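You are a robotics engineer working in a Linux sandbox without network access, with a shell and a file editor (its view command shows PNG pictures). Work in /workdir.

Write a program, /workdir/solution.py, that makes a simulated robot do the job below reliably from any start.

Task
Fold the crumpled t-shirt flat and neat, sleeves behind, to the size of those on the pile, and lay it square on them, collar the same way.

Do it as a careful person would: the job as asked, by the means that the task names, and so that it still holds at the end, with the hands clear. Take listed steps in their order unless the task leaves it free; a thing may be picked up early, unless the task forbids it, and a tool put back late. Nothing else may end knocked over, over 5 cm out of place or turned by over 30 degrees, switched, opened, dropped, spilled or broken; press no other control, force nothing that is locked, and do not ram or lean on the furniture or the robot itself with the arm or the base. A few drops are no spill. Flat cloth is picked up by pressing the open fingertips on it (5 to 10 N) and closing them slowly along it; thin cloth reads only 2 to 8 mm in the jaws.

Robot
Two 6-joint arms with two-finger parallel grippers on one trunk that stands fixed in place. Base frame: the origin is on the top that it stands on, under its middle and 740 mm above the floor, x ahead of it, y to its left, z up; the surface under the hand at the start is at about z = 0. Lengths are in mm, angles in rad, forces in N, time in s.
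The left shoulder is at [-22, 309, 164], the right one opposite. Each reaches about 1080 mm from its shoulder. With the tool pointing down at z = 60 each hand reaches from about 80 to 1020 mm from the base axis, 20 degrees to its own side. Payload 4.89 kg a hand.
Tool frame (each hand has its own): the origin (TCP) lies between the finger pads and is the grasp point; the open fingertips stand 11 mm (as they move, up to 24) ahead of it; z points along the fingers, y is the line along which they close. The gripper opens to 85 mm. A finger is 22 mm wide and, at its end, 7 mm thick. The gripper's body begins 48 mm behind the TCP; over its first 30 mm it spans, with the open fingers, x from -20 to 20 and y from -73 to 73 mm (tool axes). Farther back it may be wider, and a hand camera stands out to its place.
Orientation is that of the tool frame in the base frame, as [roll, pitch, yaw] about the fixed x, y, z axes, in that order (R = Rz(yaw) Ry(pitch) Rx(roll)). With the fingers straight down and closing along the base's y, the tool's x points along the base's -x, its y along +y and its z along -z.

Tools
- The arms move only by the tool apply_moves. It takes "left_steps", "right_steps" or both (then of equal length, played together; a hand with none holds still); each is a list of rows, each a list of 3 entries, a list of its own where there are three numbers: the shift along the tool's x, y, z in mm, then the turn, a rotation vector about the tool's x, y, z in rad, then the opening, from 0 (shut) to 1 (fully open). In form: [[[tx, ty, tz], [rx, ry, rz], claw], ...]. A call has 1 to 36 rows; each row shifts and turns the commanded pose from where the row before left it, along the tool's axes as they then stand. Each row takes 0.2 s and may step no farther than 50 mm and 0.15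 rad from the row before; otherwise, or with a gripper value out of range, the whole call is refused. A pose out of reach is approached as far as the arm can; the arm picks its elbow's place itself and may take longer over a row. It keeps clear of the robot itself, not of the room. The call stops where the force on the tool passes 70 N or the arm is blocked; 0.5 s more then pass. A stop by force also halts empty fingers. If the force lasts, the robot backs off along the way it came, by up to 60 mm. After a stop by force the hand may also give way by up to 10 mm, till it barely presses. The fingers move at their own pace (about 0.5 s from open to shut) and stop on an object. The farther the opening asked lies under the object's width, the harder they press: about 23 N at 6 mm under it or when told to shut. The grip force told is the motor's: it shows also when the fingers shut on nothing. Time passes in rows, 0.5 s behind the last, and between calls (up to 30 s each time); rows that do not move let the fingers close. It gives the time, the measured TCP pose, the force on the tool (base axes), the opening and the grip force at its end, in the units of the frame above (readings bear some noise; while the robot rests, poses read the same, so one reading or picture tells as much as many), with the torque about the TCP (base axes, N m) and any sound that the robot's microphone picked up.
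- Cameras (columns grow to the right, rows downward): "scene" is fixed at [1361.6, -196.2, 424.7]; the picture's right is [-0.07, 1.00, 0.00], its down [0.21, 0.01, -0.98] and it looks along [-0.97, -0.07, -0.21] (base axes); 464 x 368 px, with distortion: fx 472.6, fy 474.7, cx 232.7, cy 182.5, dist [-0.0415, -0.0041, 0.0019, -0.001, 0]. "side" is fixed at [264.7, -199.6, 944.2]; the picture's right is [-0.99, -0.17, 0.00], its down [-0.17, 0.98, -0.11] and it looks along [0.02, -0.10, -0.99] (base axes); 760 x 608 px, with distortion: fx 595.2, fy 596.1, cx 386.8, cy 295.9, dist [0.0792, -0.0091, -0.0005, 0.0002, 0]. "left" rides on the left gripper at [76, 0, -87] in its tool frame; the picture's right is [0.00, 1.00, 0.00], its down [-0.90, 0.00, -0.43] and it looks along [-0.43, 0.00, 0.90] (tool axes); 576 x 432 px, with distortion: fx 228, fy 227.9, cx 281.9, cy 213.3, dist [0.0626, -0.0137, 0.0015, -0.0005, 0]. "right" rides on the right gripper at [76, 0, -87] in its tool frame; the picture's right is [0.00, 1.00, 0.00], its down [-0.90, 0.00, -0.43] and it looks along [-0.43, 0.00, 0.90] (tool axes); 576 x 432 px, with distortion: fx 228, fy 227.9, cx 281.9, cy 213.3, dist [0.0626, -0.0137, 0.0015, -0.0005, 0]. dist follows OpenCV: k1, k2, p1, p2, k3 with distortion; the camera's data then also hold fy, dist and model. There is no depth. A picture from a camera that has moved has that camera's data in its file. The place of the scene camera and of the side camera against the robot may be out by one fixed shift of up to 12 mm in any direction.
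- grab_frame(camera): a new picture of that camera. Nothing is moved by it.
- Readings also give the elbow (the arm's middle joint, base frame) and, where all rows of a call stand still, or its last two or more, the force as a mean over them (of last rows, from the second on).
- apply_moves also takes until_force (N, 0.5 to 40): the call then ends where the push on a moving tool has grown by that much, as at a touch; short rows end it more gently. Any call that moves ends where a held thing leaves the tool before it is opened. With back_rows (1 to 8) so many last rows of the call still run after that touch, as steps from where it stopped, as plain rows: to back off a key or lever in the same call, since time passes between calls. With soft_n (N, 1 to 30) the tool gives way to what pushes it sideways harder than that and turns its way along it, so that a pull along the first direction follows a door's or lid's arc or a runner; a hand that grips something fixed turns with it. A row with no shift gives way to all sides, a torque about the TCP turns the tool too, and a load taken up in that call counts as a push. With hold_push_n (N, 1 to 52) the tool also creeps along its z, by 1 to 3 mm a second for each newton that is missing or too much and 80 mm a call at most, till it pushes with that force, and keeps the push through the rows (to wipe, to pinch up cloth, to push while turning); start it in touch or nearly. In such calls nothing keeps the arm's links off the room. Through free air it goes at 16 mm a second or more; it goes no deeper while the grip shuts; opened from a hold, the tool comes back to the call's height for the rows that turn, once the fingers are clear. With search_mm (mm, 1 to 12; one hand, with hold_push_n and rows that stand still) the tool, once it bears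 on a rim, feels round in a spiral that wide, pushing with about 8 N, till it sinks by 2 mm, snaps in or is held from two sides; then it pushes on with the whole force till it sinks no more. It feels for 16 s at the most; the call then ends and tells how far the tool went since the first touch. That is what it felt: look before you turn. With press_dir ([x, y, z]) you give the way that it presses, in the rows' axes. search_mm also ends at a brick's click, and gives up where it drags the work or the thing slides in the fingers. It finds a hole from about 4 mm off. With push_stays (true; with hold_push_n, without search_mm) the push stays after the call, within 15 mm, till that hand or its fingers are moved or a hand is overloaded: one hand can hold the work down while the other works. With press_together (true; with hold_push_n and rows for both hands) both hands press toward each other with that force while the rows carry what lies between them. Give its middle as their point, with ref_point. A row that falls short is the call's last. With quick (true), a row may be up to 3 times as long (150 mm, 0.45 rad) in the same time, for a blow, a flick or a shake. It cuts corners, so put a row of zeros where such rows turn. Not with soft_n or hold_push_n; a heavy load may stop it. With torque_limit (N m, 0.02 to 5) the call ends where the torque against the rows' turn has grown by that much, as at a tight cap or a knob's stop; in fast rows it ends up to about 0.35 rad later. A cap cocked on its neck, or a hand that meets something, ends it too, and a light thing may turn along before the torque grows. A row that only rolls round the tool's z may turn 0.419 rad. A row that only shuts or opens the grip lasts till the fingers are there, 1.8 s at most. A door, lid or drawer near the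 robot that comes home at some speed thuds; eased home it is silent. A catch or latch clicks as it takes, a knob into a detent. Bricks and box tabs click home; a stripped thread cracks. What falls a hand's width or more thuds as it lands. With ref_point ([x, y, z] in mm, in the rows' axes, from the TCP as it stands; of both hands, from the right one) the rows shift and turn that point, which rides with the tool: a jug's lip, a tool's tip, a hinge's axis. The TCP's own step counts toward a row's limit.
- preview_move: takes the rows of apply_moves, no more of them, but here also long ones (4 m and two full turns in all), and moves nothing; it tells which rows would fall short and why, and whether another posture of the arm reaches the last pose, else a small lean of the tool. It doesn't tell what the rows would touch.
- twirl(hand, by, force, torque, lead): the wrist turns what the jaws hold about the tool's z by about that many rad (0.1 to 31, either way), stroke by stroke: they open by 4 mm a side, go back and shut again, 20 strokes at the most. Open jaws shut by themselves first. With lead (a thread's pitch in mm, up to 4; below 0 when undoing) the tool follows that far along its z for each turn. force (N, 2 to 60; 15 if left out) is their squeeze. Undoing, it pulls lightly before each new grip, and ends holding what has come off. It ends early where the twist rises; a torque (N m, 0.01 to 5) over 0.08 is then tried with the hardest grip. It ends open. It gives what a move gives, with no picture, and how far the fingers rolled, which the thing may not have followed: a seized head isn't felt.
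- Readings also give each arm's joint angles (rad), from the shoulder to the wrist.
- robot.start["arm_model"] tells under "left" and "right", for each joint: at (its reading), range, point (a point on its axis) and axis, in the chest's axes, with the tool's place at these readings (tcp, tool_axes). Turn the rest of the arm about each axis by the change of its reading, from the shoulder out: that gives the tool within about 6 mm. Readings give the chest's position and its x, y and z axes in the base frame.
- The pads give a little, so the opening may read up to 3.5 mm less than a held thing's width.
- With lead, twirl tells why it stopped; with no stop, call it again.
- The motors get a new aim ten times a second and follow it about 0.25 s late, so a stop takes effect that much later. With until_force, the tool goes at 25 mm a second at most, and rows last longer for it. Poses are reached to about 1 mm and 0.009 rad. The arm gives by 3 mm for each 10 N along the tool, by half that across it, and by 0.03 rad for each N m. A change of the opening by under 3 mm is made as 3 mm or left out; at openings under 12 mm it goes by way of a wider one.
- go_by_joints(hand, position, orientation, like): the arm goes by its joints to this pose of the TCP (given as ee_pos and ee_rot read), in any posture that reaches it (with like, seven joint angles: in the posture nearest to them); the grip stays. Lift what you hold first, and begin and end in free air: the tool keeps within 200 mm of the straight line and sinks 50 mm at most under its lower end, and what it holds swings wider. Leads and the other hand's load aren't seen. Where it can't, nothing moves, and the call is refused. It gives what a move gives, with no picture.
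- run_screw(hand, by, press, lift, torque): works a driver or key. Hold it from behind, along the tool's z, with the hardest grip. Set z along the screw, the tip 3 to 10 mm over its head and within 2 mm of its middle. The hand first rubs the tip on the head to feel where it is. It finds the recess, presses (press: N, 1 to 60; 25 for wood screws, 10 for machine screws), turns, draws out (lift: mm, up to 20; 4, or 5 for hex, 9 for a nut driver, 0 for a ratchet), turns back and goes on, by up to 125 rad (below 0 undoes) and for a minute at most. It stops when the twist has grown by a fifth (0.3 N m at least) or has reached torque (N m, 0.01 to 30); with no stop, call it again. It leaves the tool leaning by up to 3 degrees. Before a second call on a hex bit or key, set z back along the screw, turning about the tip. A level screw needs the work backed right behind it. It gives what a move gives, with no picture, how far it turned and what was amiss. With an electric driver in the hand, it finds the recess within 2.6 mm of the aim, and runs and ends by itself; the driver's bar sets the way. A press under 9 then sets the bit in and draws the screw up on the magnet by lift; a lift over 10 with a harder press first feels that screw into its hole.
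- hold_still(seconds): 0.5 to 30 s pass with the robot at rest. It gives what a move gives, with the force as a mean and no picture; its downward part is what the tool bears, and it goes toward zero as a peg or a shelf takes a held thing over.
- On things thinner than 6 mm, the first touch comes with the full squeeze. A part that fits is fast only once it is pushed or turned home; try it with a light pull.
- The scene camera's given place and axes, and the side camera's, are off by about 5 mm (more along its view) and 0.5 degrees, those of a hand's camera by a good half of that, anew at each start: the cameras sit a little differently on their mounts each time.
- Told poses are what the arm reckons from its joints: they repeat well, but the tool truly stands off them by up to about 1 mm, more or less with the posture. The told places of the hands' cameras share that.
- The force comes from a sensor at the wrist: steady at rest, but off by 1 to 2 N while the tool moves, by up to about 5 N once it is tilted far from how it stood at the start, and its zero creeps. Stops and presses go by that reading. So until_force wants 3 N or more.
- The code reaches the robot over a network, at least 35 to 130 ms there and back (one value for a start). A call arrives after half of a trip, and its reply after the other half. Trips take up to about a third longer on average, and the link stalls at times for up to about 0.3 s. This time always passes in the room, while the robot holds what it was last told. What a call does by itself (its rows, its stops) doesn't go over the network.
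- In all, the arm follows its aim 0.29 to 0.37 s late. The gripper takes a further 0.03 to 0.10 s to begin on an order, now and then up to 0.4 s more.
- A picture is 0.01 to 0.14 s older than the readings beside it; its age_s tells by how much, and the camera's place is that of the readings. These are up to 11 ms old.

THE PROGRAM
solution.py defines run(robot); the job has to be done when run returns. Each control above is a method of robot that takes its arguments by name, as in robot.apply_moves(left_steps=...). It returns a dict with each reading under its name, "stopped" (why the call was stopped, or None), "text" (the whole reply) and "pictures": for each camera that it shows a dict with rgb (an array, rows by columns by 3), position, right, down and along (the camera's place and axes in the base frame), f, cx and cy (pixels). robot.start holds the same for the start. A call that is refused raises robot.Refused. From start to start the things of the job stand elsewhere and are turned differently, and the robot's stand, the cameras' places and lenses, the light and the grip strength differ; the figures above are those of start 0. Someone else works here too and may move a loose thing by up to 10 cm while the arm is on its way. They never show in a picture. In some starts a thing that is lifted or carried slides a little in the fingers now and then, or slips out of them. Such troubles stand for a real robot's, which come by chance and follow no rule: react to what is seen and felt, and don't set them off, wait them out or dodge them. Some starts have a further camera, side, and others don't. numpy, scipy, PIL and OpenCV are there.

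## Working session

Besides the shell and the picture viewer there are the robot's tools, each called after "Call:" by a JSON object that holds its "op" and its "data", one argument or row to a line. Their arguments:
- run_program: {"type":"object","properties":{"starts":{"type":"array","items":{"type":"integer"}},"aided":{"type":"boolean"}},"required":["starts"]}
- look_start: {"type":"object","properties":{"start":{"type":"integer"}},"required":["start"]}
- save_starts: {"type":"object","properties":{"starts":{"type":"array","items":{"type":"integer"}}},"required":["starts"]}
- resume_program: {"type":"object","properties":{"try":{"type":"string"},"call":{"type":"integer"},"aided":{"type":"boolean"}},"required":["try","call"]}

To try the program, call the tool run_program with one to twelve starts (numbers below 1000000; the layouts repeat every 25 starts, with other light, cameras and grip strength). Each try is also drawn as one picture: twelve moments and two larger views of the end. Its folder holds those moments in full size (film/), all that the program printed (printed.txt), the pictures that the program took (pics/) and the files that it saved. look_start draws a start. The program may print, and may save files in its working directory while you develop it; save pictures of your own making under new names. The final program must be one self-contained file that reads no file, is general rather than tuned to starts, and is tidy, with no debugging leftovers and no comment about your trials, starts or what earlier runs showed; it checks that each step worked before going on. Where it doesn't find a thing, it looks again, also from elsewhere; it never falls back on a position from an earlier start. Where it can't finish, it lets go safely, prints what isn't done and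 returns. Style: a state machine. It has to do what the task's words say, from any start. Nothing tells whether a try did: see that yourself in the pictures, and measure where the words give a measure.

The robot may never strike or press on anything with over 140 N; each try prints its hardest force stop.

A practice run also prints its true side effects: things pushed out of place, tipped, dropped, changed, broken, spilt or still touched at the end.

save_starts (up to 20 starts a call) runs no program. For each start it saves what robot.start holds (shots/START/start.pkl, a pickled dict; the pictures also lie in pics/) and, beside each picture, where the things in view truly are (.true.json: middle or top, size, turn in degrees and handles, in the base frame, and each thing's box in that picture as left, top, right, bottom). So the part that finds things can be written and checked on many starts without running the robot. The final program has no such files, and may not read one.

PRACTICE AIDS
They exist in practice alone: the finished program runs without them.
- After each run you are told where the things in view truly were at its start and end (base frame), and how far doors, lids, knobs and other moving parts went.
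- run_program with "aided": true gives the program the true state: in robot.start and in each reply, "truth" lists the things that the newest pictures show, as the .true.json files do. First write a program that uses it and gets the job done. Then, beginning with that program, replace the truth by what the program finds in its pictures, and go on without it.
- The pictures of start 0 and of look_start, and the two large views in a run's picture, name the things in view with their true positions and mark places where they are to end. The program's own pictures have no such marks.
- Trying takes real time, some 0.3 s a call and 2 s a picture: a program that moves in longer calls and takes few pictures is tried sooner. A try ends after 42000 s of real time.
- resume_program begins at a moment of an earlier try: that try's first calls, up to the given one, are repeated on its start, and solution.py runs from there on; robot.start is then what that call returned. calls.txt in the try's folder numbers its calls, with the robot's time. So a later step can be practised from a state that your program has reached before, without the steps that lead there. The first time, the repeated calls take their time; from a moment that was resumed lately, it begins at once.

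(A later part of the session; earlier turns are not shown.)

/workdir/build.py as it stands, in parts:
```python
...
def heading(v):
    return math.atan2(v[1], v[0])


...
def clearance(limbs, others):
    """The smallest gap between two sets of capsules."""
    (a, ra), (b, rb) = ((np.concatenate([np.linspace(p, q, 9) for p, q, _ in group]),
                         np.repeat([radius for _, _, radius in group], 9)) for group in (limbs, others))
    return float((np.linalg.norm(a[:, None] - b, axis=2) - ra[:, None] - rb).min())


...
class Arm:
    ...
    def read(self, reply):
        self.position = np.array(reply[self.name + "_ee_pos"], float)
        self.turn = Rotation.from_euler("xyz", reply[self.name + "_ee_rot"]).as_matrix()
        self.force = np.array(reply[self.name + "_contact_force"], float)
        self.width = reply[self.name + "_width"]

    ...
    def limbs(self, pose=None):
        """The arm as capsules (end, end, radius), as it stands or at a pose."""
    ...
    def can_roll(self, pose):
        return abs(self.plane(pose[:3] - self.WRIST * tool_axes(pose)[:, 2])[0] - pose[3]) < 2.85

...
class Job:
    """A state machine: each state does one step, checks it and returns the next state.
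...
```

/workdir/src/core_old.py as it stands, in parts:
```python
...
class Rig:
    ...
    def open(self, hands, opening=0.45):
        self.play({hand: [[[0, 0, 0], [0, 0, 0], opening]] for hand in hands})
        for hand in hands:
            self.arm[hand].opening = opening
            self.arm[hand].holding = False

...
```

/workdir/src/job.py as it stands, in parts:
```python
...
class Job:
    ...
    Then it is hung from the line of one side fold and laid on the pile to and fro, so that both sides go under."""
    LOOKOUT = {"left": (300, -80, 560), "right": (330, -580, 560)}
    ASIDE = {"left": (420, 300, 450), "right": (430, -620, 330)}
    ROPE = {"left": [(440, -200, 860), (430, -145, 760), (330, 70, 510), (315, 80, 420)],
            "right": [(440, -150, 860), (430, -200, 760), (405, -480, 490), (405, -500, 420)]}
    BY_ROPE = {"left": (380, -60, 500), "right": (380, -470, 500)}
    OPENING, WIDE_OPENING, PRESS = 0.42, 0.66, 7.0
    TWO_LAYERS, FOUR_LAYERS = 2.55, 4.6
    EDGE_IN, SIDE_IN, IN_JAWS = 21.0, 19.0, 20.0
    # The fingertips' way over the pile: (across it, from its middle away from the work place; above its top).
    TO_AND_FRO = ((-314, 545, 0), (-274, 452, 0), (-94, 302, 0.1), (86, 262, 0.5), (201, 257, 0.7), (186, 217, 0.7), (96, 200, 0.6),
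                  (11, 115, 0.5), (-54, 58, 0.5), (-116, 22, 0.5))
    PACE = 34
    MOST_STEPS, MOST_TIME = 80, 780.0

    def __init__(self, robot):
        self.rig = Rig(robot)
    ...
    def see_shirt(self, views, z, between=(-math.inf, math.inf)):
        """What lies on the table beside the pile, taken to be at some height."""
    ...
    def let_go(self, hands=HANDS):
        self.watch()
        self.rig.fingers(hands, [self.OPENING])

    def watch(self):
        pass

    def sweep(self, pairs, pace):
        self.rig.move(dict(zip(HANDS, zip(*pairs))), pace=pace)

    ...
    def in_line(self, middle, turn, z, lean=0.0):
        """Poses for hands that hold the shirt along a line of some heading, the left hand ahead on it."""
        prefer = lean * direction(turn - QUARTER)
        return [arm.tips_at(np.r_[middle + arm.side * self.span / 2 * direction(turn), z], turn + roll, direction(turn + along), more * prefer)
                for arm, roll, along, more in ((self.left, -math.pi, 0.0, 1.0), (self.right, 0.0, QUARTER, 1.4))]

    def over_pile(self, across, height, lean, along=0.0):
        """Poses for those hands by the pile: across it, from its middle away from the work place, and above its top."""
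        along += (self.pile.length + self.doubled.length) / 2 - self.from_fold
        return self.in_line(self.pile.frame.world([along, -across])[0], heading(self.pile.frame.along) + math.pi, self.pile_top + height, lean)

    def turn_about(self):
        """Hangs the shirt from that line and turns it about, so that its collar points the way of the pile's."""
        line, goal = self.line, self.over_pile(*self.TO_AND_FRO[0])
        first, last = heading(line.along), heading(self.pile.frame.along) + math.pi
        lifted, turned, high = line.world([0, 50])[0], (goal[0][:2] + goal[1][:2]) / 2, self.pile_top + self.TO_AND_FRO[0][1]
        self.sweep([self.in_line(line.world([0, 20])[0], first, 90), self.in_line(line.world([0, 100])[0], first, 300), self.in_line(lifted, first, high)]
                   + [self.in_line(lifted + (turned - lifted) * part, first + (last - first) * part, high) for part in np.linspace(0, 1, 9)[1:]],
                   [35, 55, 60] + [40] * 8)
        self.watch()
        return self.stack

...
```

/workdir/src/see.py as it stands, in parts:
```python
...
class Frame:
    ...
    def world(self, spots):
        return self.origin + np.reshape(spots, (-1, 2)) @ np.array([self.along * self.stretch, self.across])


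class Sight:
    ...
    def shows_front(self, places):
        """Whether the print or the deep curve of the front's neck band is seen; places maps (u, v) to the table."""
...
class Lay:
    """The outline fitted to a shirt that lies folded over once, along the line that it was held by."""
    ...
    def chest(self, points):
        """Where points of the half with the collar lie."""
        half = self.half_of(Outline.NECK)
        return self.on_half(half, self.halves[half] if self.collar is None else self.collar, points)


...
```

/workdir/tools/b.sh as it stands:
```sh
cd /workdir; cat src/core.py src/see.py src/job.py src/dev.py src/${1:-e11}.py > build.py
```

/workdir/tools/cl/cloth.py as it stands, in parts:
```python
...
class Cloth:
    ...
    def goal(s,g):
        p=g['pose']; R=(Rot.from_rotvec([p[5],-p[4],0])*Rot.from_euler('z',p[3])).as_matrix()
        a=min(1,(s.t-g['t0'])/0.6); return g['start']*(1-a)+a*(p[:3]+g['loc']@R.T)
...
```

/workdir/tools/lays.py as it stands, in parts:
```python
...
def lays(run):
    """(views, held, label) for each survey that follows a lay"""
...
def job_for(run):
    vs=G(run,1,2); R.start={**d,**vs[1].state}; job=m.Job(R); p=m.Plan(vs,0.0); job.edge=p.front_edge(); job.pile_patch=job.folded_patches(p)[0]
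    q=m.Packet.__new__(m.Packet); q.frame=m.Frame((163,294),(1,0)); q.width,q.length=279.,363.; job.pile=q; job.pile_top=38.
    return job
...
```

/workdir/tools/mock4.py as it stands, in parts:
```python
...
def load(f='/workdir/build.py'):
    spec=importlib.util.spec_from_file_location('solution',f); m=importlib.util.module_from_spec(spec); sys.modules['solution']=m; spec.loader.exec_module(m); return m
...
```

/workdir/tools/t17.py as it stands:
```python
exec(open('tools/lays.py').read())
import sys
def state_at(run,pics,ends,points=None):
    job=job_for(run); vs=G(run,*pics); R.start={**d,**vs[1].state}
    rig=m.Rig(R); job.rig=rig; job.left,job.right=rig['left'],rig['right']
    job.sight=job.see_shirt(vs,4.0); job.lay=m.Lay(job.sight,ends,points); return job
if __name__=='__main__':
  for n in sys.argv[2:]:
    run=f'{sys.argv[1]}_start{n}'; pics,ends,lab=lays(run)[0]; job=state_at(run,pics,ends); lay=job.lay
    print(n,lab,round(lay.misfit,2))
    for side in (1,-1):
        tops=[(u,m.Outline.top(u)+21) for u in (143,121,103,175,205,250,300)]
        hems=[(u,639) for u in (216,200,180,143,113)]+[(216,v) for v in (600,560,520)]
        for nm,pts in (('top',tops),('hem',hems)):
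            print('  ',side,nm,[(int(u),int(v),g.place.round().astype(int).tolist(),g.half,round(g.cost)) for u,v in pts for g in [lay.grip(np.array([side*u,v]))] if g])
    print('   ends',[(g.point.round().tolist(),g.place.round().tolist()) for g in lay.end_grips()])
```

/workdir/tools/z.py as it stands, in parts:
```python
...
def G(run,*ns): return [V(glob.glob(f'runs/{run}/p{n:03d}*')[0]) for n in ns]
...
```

View /workdir/view/a.png

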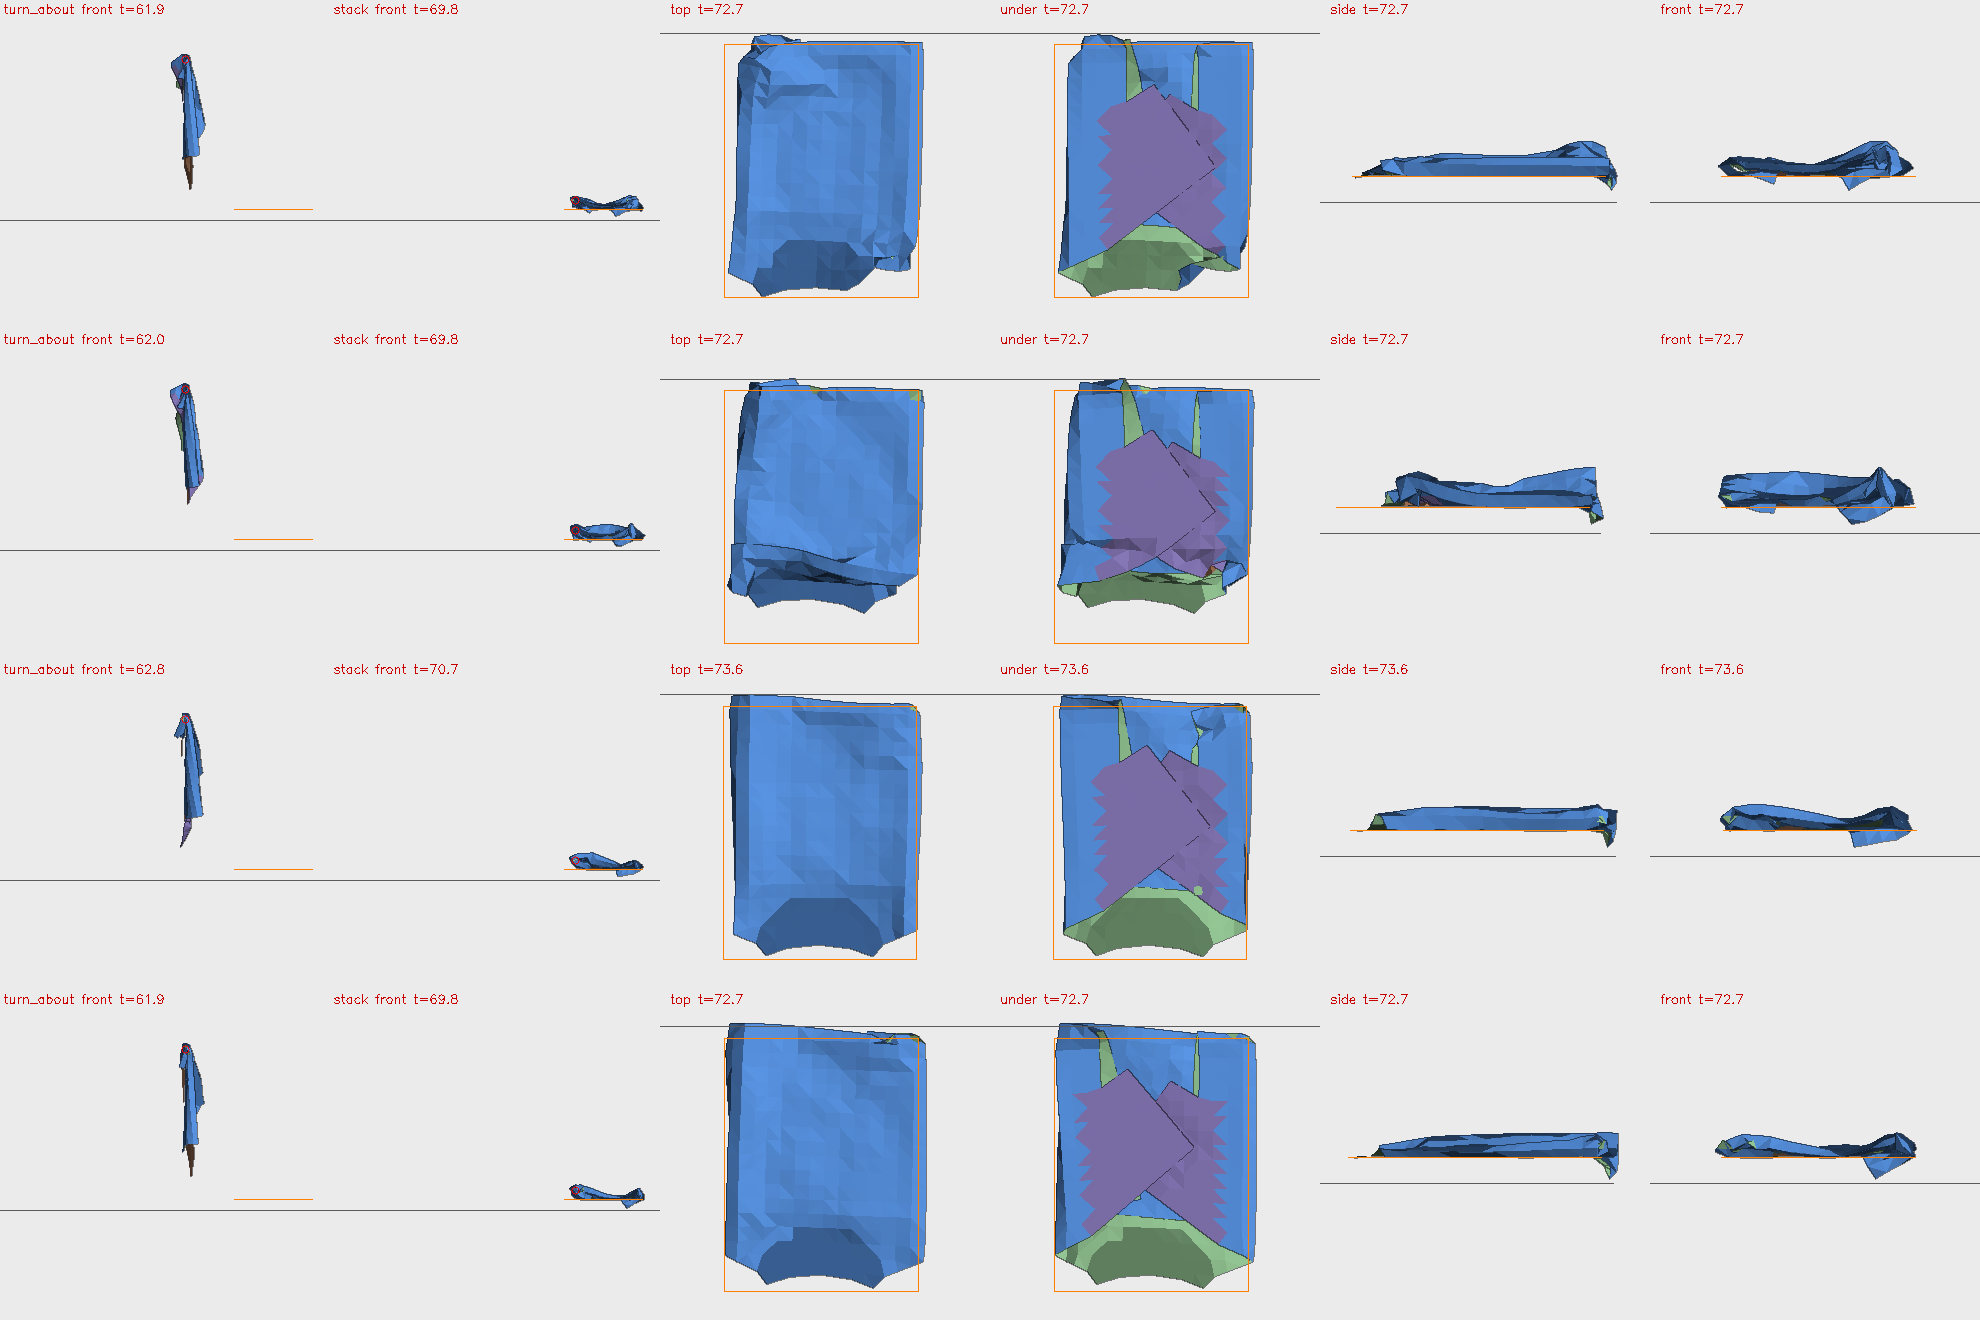

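```bash
cd /workdir; cat > tools/t31.py <<'E'
import sys; sys.path.insert(0,'tools')
from mock4 import *
m=load(); d=pickle.load(open('shots/0/start.pkl','rb'))
class R: start=d
job=m.Job(R); L,Rr=job.left,job.right; L.width=Rr.width=6
for span in(235,280):
  job.span=span
  for x in(300,340,380):
    for y in(-60,-20,20,60,100):
        out=[]
        for t in np.linspace(0,math.pi,9):
            a,b=job.in_line(np.array([x,y]),t,575.); out.append(f"{m.clearance(L.limbs(a),Rr.limbs(b)):4.0f}({np.hypot(*a[4:]):.1f},{np.hypot(*b[4:]):.1f}{'' if L.can_roll(a) and Rr.can_roll(b) else '!'})")
        print(span,x,y,*out)
E
python tools/t31.py
```

```text
235 300 -60   11(0.3,0.0)   52(0.3,0.0)  128(0.0,0.0)  131(0.0,0.0)  131(0.0,0.0)  131(0.0,0.0)  113(0.0,0.0)   75(0.0,0.0)   40(0.0,0.0)
235 300 -20   23(0.2,0.0)   87(0.0,0.0)  125(0.0,0.0)  131(0.0,0.0)  131(0.0,0.0)  131(0.0,0.0)  120(0.0,0.0)   84(0.0,0.0)   54(0.0,0.1)
235 300 20   31(0.1,0.0)   84(0.0,0.0)  120(0.0,0.0)  131(0.0,0.0)  131(0.0,0.0)  131(0.0,0.0)  125(0.0,0.0)   99(0.0,0.0)   70(0.0,0.2)
235 300 60   40(0.0,0.0)   75(0.0,0.0)  113(0.0,0.0)  131(0.0,0.0)  131(0.0,0.0)  131(0.0,0.0)  128(0.0,0.0)  115(0.0,0.1)   93(0.0,0.3)
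235 300 100   38(0.0,0.0)   65(0.0,0.0)  103(0.0,0.0)  129(0.0,0.0)  131(0.0,0.0)  131(0.0,0.0)  131(0.0,0.1)  122(0.0,0.2)  111(0.0,0.4)
235 340 -60   -6(0.4,0.0)   30(0.3,0.0)  129(0.1,0.0)  131(0.0,0.0)  131(0.0,0.0)  131(0.0,0.0)  110(0.0,0.0)   71(0.0,0.0)   43(0.0,0.1)
235 340 -20    5(0.2,0.0)   49(0.2,0.0)  122(0.0,0.0)  131(0.0,0.0)  131(0.0,0.0)  131(0.0,0.0)  117(0.0,0.0)   86(0.0,0.0)   58(0.0,0.2)
235 340 20   11(0.2,0.0)   74(0.0,0.0)  117(0.0,0.0)  131(0.0,0.0)  131(0.0,0.0)  131(0.0,0.0)  122(0.0,0.0)   96(0.0,0.1)   81(0.0,0.3)
235 340 60   20(0.1,0.0)   71(0.0,0.0)  110(0.0,0.0)  131(0.0,0.0)  131(0.0,0.0)  131(0.0,0.0)  129(0.0,0.1)  113(0.0,0.2)   99(0.0,0.4)
235 340 100   39(0.0,0.1)   62(0.0,0.0)  100(0.0,0.0)  128(0.0,0.0)  131(0.0,0.0)  127(0.0,0.0)  132(0.0,0.2)  133(0.0,0.3)  119(0.0,0.4)
235 380 -60  -22(0.4,0.0)    8(0.4,0.0)  131(0.1,0.0)  131(0.0,0.0)  131(0.0,0.0)  130(0.0,0.0)  107(0.0,0.0)   75(0.0,0.1)   60(0.0,0.2)
235 380 -20  -12(0.3,0.0)   28(0.3,0.0)  124(0.1,0.0)  131(0.0,0.0)  131(0.0,0.0)  131(0.0,0.0)  114(0.0,0.0)   91(0.0,0.1)   69(0.0,0.3)
235 380 20   -7(0.2,0.0)   43(0.2,0.0)  114(0.0,0.0)  131(0.0,0.0)  131(0.0,0.0)  131(0.0,0.0)  124(0.0,0.1)  102(0.0,0.2)   88(0.0,0.4)
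235 380 60    5(0.2,0.0)   62(0.0,0.0)  107(0.0,0.0)  130(0.0,0.0)  131(0.0,0.0)  131(0.0,0.0)  131(0.0,0.1)  124(0.0,0.3)  107(0.0,0.4)
235 380 100   25(0.1,0.1)   59(0.0,0.0)   97(0.0,0.0)  127(0.0,0.0)  131(0.0,0.0)  132(0.0,0.1)  132(0.0,0.2)  136(0.0,0.3)  126(0.0,0.5)
280 300 -60   35(0.3,0.0)   90(0.3,0.0)  170(0.0,0.0)  176(0.0,0.0)  176(0.0,0.0)  175(0.0,0.0)  149(0.0,0.0)  111(0.0,0.0)   66(0.0,0.0)
280 300 -20   44(0.2,0.0)  110(0.1,0.0)  165(0.0,0.0)  176(0.0,0.0)  176(0.0,0.0)  176(0.0,0.0)  158(0.0,0.0)  120(0.0,0.0)   92(0.0,0.1)
280 300 20   60(0.1,0.0)  120(0.0,0.0)  158(0.0,0.0)  176(0.0,0.0)  176(0.0,0.0)  176(0.0,0.0)  165(0.0,0.0)  134(0.0,0.1)  112(0.0,0.2)
280 300 60   70(0.0,0.0)  111(0.0,0.0)  149(0.0,0.0)  175(0.0,0.0)  176(0.0,0.0)  176(0.0,0.0)  170(0.0,0.0)  149(0.0,0.1)  129(0.0,0.3)
280 300 100   53(0.0,0.0)  102(0.0,0.0)  137(0.0,0.0)  170(0.0,0.0)  176(0.0,0.0)  176(0.0,0.0)  175(0.0,0.1)  165(0.0,0.2)  146(0.0,0.4)
280 340 -60   17(0.4,0.0)   68(0.3,0.0)  171(0.1,0.0)  176(0.0,0.0)  176(0.0,0.0)  174(0.0,0.0)  145(0.0,0.0)  107(0.0,0.0)   76(0.0,0.2)
280 340 -20   31(0.3,0.0)   83(0.2,0.0)  162(0.0,0.0)  176(0.0,0.0)  176(0.0,0.0)  176(0.0,0.0)  155(0.0,0.0)  122(0.0,0.1)  101(0.0,0.2)
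280 340 20   40(0.2,0.0)   98(0.1,0.0)  155(0.0,0.0)  176(0.0,0.0)  176(0.0,0.0)  176(0.0,0.0)  162(0.0,0.0)  136(0.0,0.1)  117(0.0,0.3)
280 340 60   50(0.1,0.0)  107(0.0,0.0)  145(0.0,0.0)  174(0.0,0.0)  176(0.0,0.0)  176(0.0,0.0)  171(0.0,0.1)  153(0.0,0.2)  134(0.0,0.4)
280 340 100   60(0.0,0.1)   99(0.0,0.0)  134(0.0,0.0)  169(0.0,0.0)  176(0.0,0.0)  176(0.0,0.0)  176(0.0,0.1)  170(0.0,0.3)  151(0.0,0.5)
280 380 -60    1(0.5,0.0)   41(0.5,0.0)  173(0.1,0.0)  176(0.0,0.0)  176(0.0,0.0)  173(0.0,0.0)  142(0.0,0.0)  110(0.0,0.1)   86(0.0,0.3)
280 380 -20   13(0.4,0.0)   58(0.3,0.0)  163(0.1,0.0)  176(0.0,0.0)  176(0.0,0.0)  176(0.0,0.0)  151(0.0,0.0)  126(0.0,0.2)  111(0.0,0.4)
280 380 20   20(0.3,0.0)   71(0.2,0.0)  151(0.0,0.0)  176(0.0,0.0)  176(0.0,0.0)  176(0.0,0.0)  163(0.0,0.1)  141(0.0,0.2)  128(0.0,0.4)
280 380 60   30(0.2,0.0)   80(0.1,0.0)  142(0.0,0.0)  173(0.0,0.0)  176(0.0,0.0)  176(0.0,0.0)  173(0.0,0.1)  159(0.0,0.3)  141(0.0,0.5)
280 380 100   48(0.1,0.1)   90(0.0,0.0)  132(0.0,0.0)  168(0.0,0.0)  176(0.0,0.0)  177(0.0,0.1)  177(0.0,0.2)  173(0.0,0.3)  158(0.0,0.6)
```

```bash
cd /workdir; python - <<'E'
s=open('src/job.py').read()
a=s.index("        line, goal = self.line, self.over_pile");b=s.index("        self.watch()\n        return self.stack")
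s=s[:a]+'''        line, goal = self.line, self.over_pile(*self.TO_AND_FRO[0])
        first, last = heading(line.along), heading(self.pile.frame.along) + math.pi
        turned, high = (goal[0][:2] + goal[1][:2]) / 2, self.pile_top + self.TO_AND_FRO[0][1]
        lift = [self.in_line(line.world([0, aside])[0], first, z) for aside, z in ((20, 90), (20, 280))]
        turn = [self.in_line(line.origin + (turned - line.origin) * part, first + (last - first) * part, min(high, 280 + 1400 * part))
                for part in np.linspace(0, 1, 9)[1:]]
        self.sweep(lift + turn, [35, 55, 60, 60] + [40] * 6)
'''+s[b:]
s=s.replace("EDGE_IN, SIDE_IN, IN_JAWS = 21.0, 19.0, 20.0","EDGE_IN, SIDE_IN, IN_JAWS = 21.0, 19.0, 8.0")
s=s.replace("def over_pile(self, across, height, lean, along=0.0):","def over_pile(self, across, height, lean, along=-5.0):")
open('src/job.py','w').write(s)
E
cat tools/t23.py; cat tools/lays.py; cat tools/z.py
```

```text
exec(open('tools/t17.py').read().split("if __name__")[0])
for run in sorted(glob.glob('runs/02[01]_*')):
    run=run[5:]
    try: pics,ends,lab=lays(run)[0]
    except Exception as e: print(run,e); continue
    job=state_at(run,pics,ends); lay=job.lay
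    out=[]
    for side in (1,-1):
        tops=[(u,m.Outline.top(u)+21) for u in (143,175,205,230,260,300)]
        out.append([(int(u),round(g.cost)) for u,v in tops for g in [lay.grip(np.array([side*u,v]))] if g])
    g=[lay.locate(np.array([s*230,107.]))[0].round() for s in(1,-1)]
    print(run,round(lay.misfit,2),*out,*g)
exec(open('tools/z.py').read())
import os,re,math
def lays(run):
    """(views, held, label) for each survey that follows a lay"""
    L=open(f'runs/{run}/log.txt').read().split('\n'); out=[]; ends=None; pics=[]
    for l in L:
        g=re.search(r'spread n=\d+ +L\[(\S+) (\S+) (\S+)\] w(\S+) .*R\[(\S+) (\S+) (\S+)\] w(\S+)',l)
        if g and float(g[3])<45 and float(g[4])<20 and ends is None: ends=np.array([[g[1],g[2]],[g[5],g[6]]],float)
        g=re.search(r'pic (\d+) \w+ survey',l)
        if g: pics.append(int(g[1]))
        if 'survey>' in l:
            if ends is not None: out.append((pics[-2:],ends,l.strip()))
            ends=None; pics=[]
    return out
class R: start={**d}
def job_for(run):
    vs=G(run,1,2); R.start={**d,**vs[1].state}; job=m.Job(R); p=m.Plan(vs,0.0); job.edge=p.front_edge(); job.pile_patch=job.folded_patches(p)[0]
    q=m.Packet.__new__(m.Packet); q.frame=m.Frame((163,294),(1,0)); q.width,q.length=279.,363.; job.pile=q; job.pile_top=38.
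    return job
def draw(job,lay,label,mk=()):
    O=m.FLAT.corners; O=np.concatenate([np.linspace(a,b,20) for a,b in zip(O,np.roll(O,-1,0))])
    im=m.dev_top(job.sight.plan,[([lay.place(p) for p in O],(0,255,0)),*mk],label,box=(40,600,-860,140))
    for p in job.sight.border[::4]: cv2.circle(im,(int((140-p[1])/2-.5),int((600-p[0])/2-.5)),1,(0,0,255),-1)
    return im
import sys; sys.path.insert(0,'tools')
from lib import *
m=module(('core','see','job','dev')); d=pickle.load(open('shots/0/start.pkl','rb'))
def V(f):
    p=loadp(f); st={**d,**p['state']}; v=m.View(p,p['camera'],{h:m.Arm(h,st) for h in m.HANDS}); v.state=st; return v
def G(run,*ns): return [V(glob.glob(f'runs/{run}/p{n:03d}*')[0]) for n in ns]
def crop(f,box,scale):
    im=loadp(glob.glob(f)[0])['rgb'][box[1]:box[3],box[0]:box[2],::-1]; return cv2.resize(im,None,fx=scale,fy=scale,interpolation=cv2.INTER_CUBIC)
```

```bash
cd /workdir; cat > tools/t32.py <<'E'
exec(open('tools/lays.py').read())
for run in sorted(glob.glob('runs/02[01]_*')):
    run=run[5:]
    try: LL=lays(run)[:2]; job=job_for(run)
    except Exception as e: print(run,e); continue
    out=[]
    for pics,ends,lab in LL:
        vs=G(run,*pics); job.see_shirt(vs,4.0); lay=m.Lay(job.sight,ends+[-6,0])
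        f=job.sight.shows_front(lay.chest); ahead=np.subtract(*lay.chest([(0,0),(0,100)]))[0]>0
        out.append(f'mis {lay.misfit:.2f} front {f!s:5} {np.round(job.sight.signs)} ahead {ahead!s:5}')
    print(run,*out,sep=' | ',flush=True)
E
python tools/t32.py
```

```text
020_start38 | mis 0.33 front False [5. 0.] ahead True  | mis 9.00 front True  [13.  0.] ahead True 
020_start39 | mis 0.26 front False [6. 0.] ahead True  | mis 0.46 front False [3. 0.] ahead True 
020_start40 | mis 0.29 front True  [9. 0.] ahead True  | mis 0.76 front False [-1.  0.] ahead True 
020_start41 | mis 0.40 front False [6. 0.] ahead True  | mis 0.70 front False [1. 0.] ahead True 
020_start42 | mis 0.28 front False [6. 0.] ahead True  | mis 0.16 front True  [  13. 2316.] ahead True 
020_start43 | mis 0.33 front False [6. 0.] ahead True  | mis 0.02 front False [8. 0.] ahead True 
020_start44 | mis 0.29 front False [7. 0.] ahead True  | mis 9.00 front True  [14.  0.] ahead True 
020_start45 | mis 0.28 front True  [9. 0.] ahead True  | mis 0.52 front False [4. 0.] ahead True 
020_start46 | mis 0.27 front False [7. 0.] ahead True  | mis 0.58 front True  [  2. 752.] ahead True 
020_start47 | mis 0.26 front False [5. 0.] ahead True  | mis 9.00 front True  [13.  0.] ahead True 
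020_start48 | mis 0.27 front False [3. 0.] ahead True  | mis 0.40 front False [4. 0.] ahead True 
020_start49 | mis 0.32 front False [7. 0.] ahead True  | mis 0.41 front False [3. 0.] ahead True 
021_start50 | mis 0.22 front False [7. 0.] ahead True  | mis 0.26 front False [4. 0.] ahead True 
021_start51 | mis 0.25 front True  [10.  0.] ahead True  | mis 0.13 front False [4. 0.] ahead True 
021_start52 | mis 0.33 front True  [9. 0.] ahead True  | mis 0.34 front False [3. 0.] ahead True 
021_start53 | mis 0.27 front False [6. 0.] ahead True  | mis 0.69 front False [5. 0.] ahead True 
021_start54 | mis 0.36 front False [6. 0.] ahead True  | mis 0.43 front True  [9. 0.] ahead True 
021_start55 | mis 0.28 front False [4. 0.] ahead True  | mis 0.22 front False [4. 0.] ahead True 
021_start56 | mis 0.28 front False [7. 0.] ahead True  | mis 0.41 front False [3. 0.] ahead True 
021_start58 | mis 0.29 front False [4. 0.] ahead True  | mis 0.36 front False [4. 0.] ahead True 
021_start59 | mis 0.37 front False [4. 0.] ahead True  | mis 0.52 front False [5. 0.] ahead True 
021_start60 | mis 0.26 front False [7. 0.] ahead True  | mis 0.36 front False [2. 0.] ahead True 
021_start61 | mis 0.30 front False [6. 0.] ahead True  | mis 0.26 front False [3. 0.] ahead True 
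021_start62 | mis 0.36 front False [7. 0.] ahead True  | mis 0.85 front False [5. 0.] ahead True 
```

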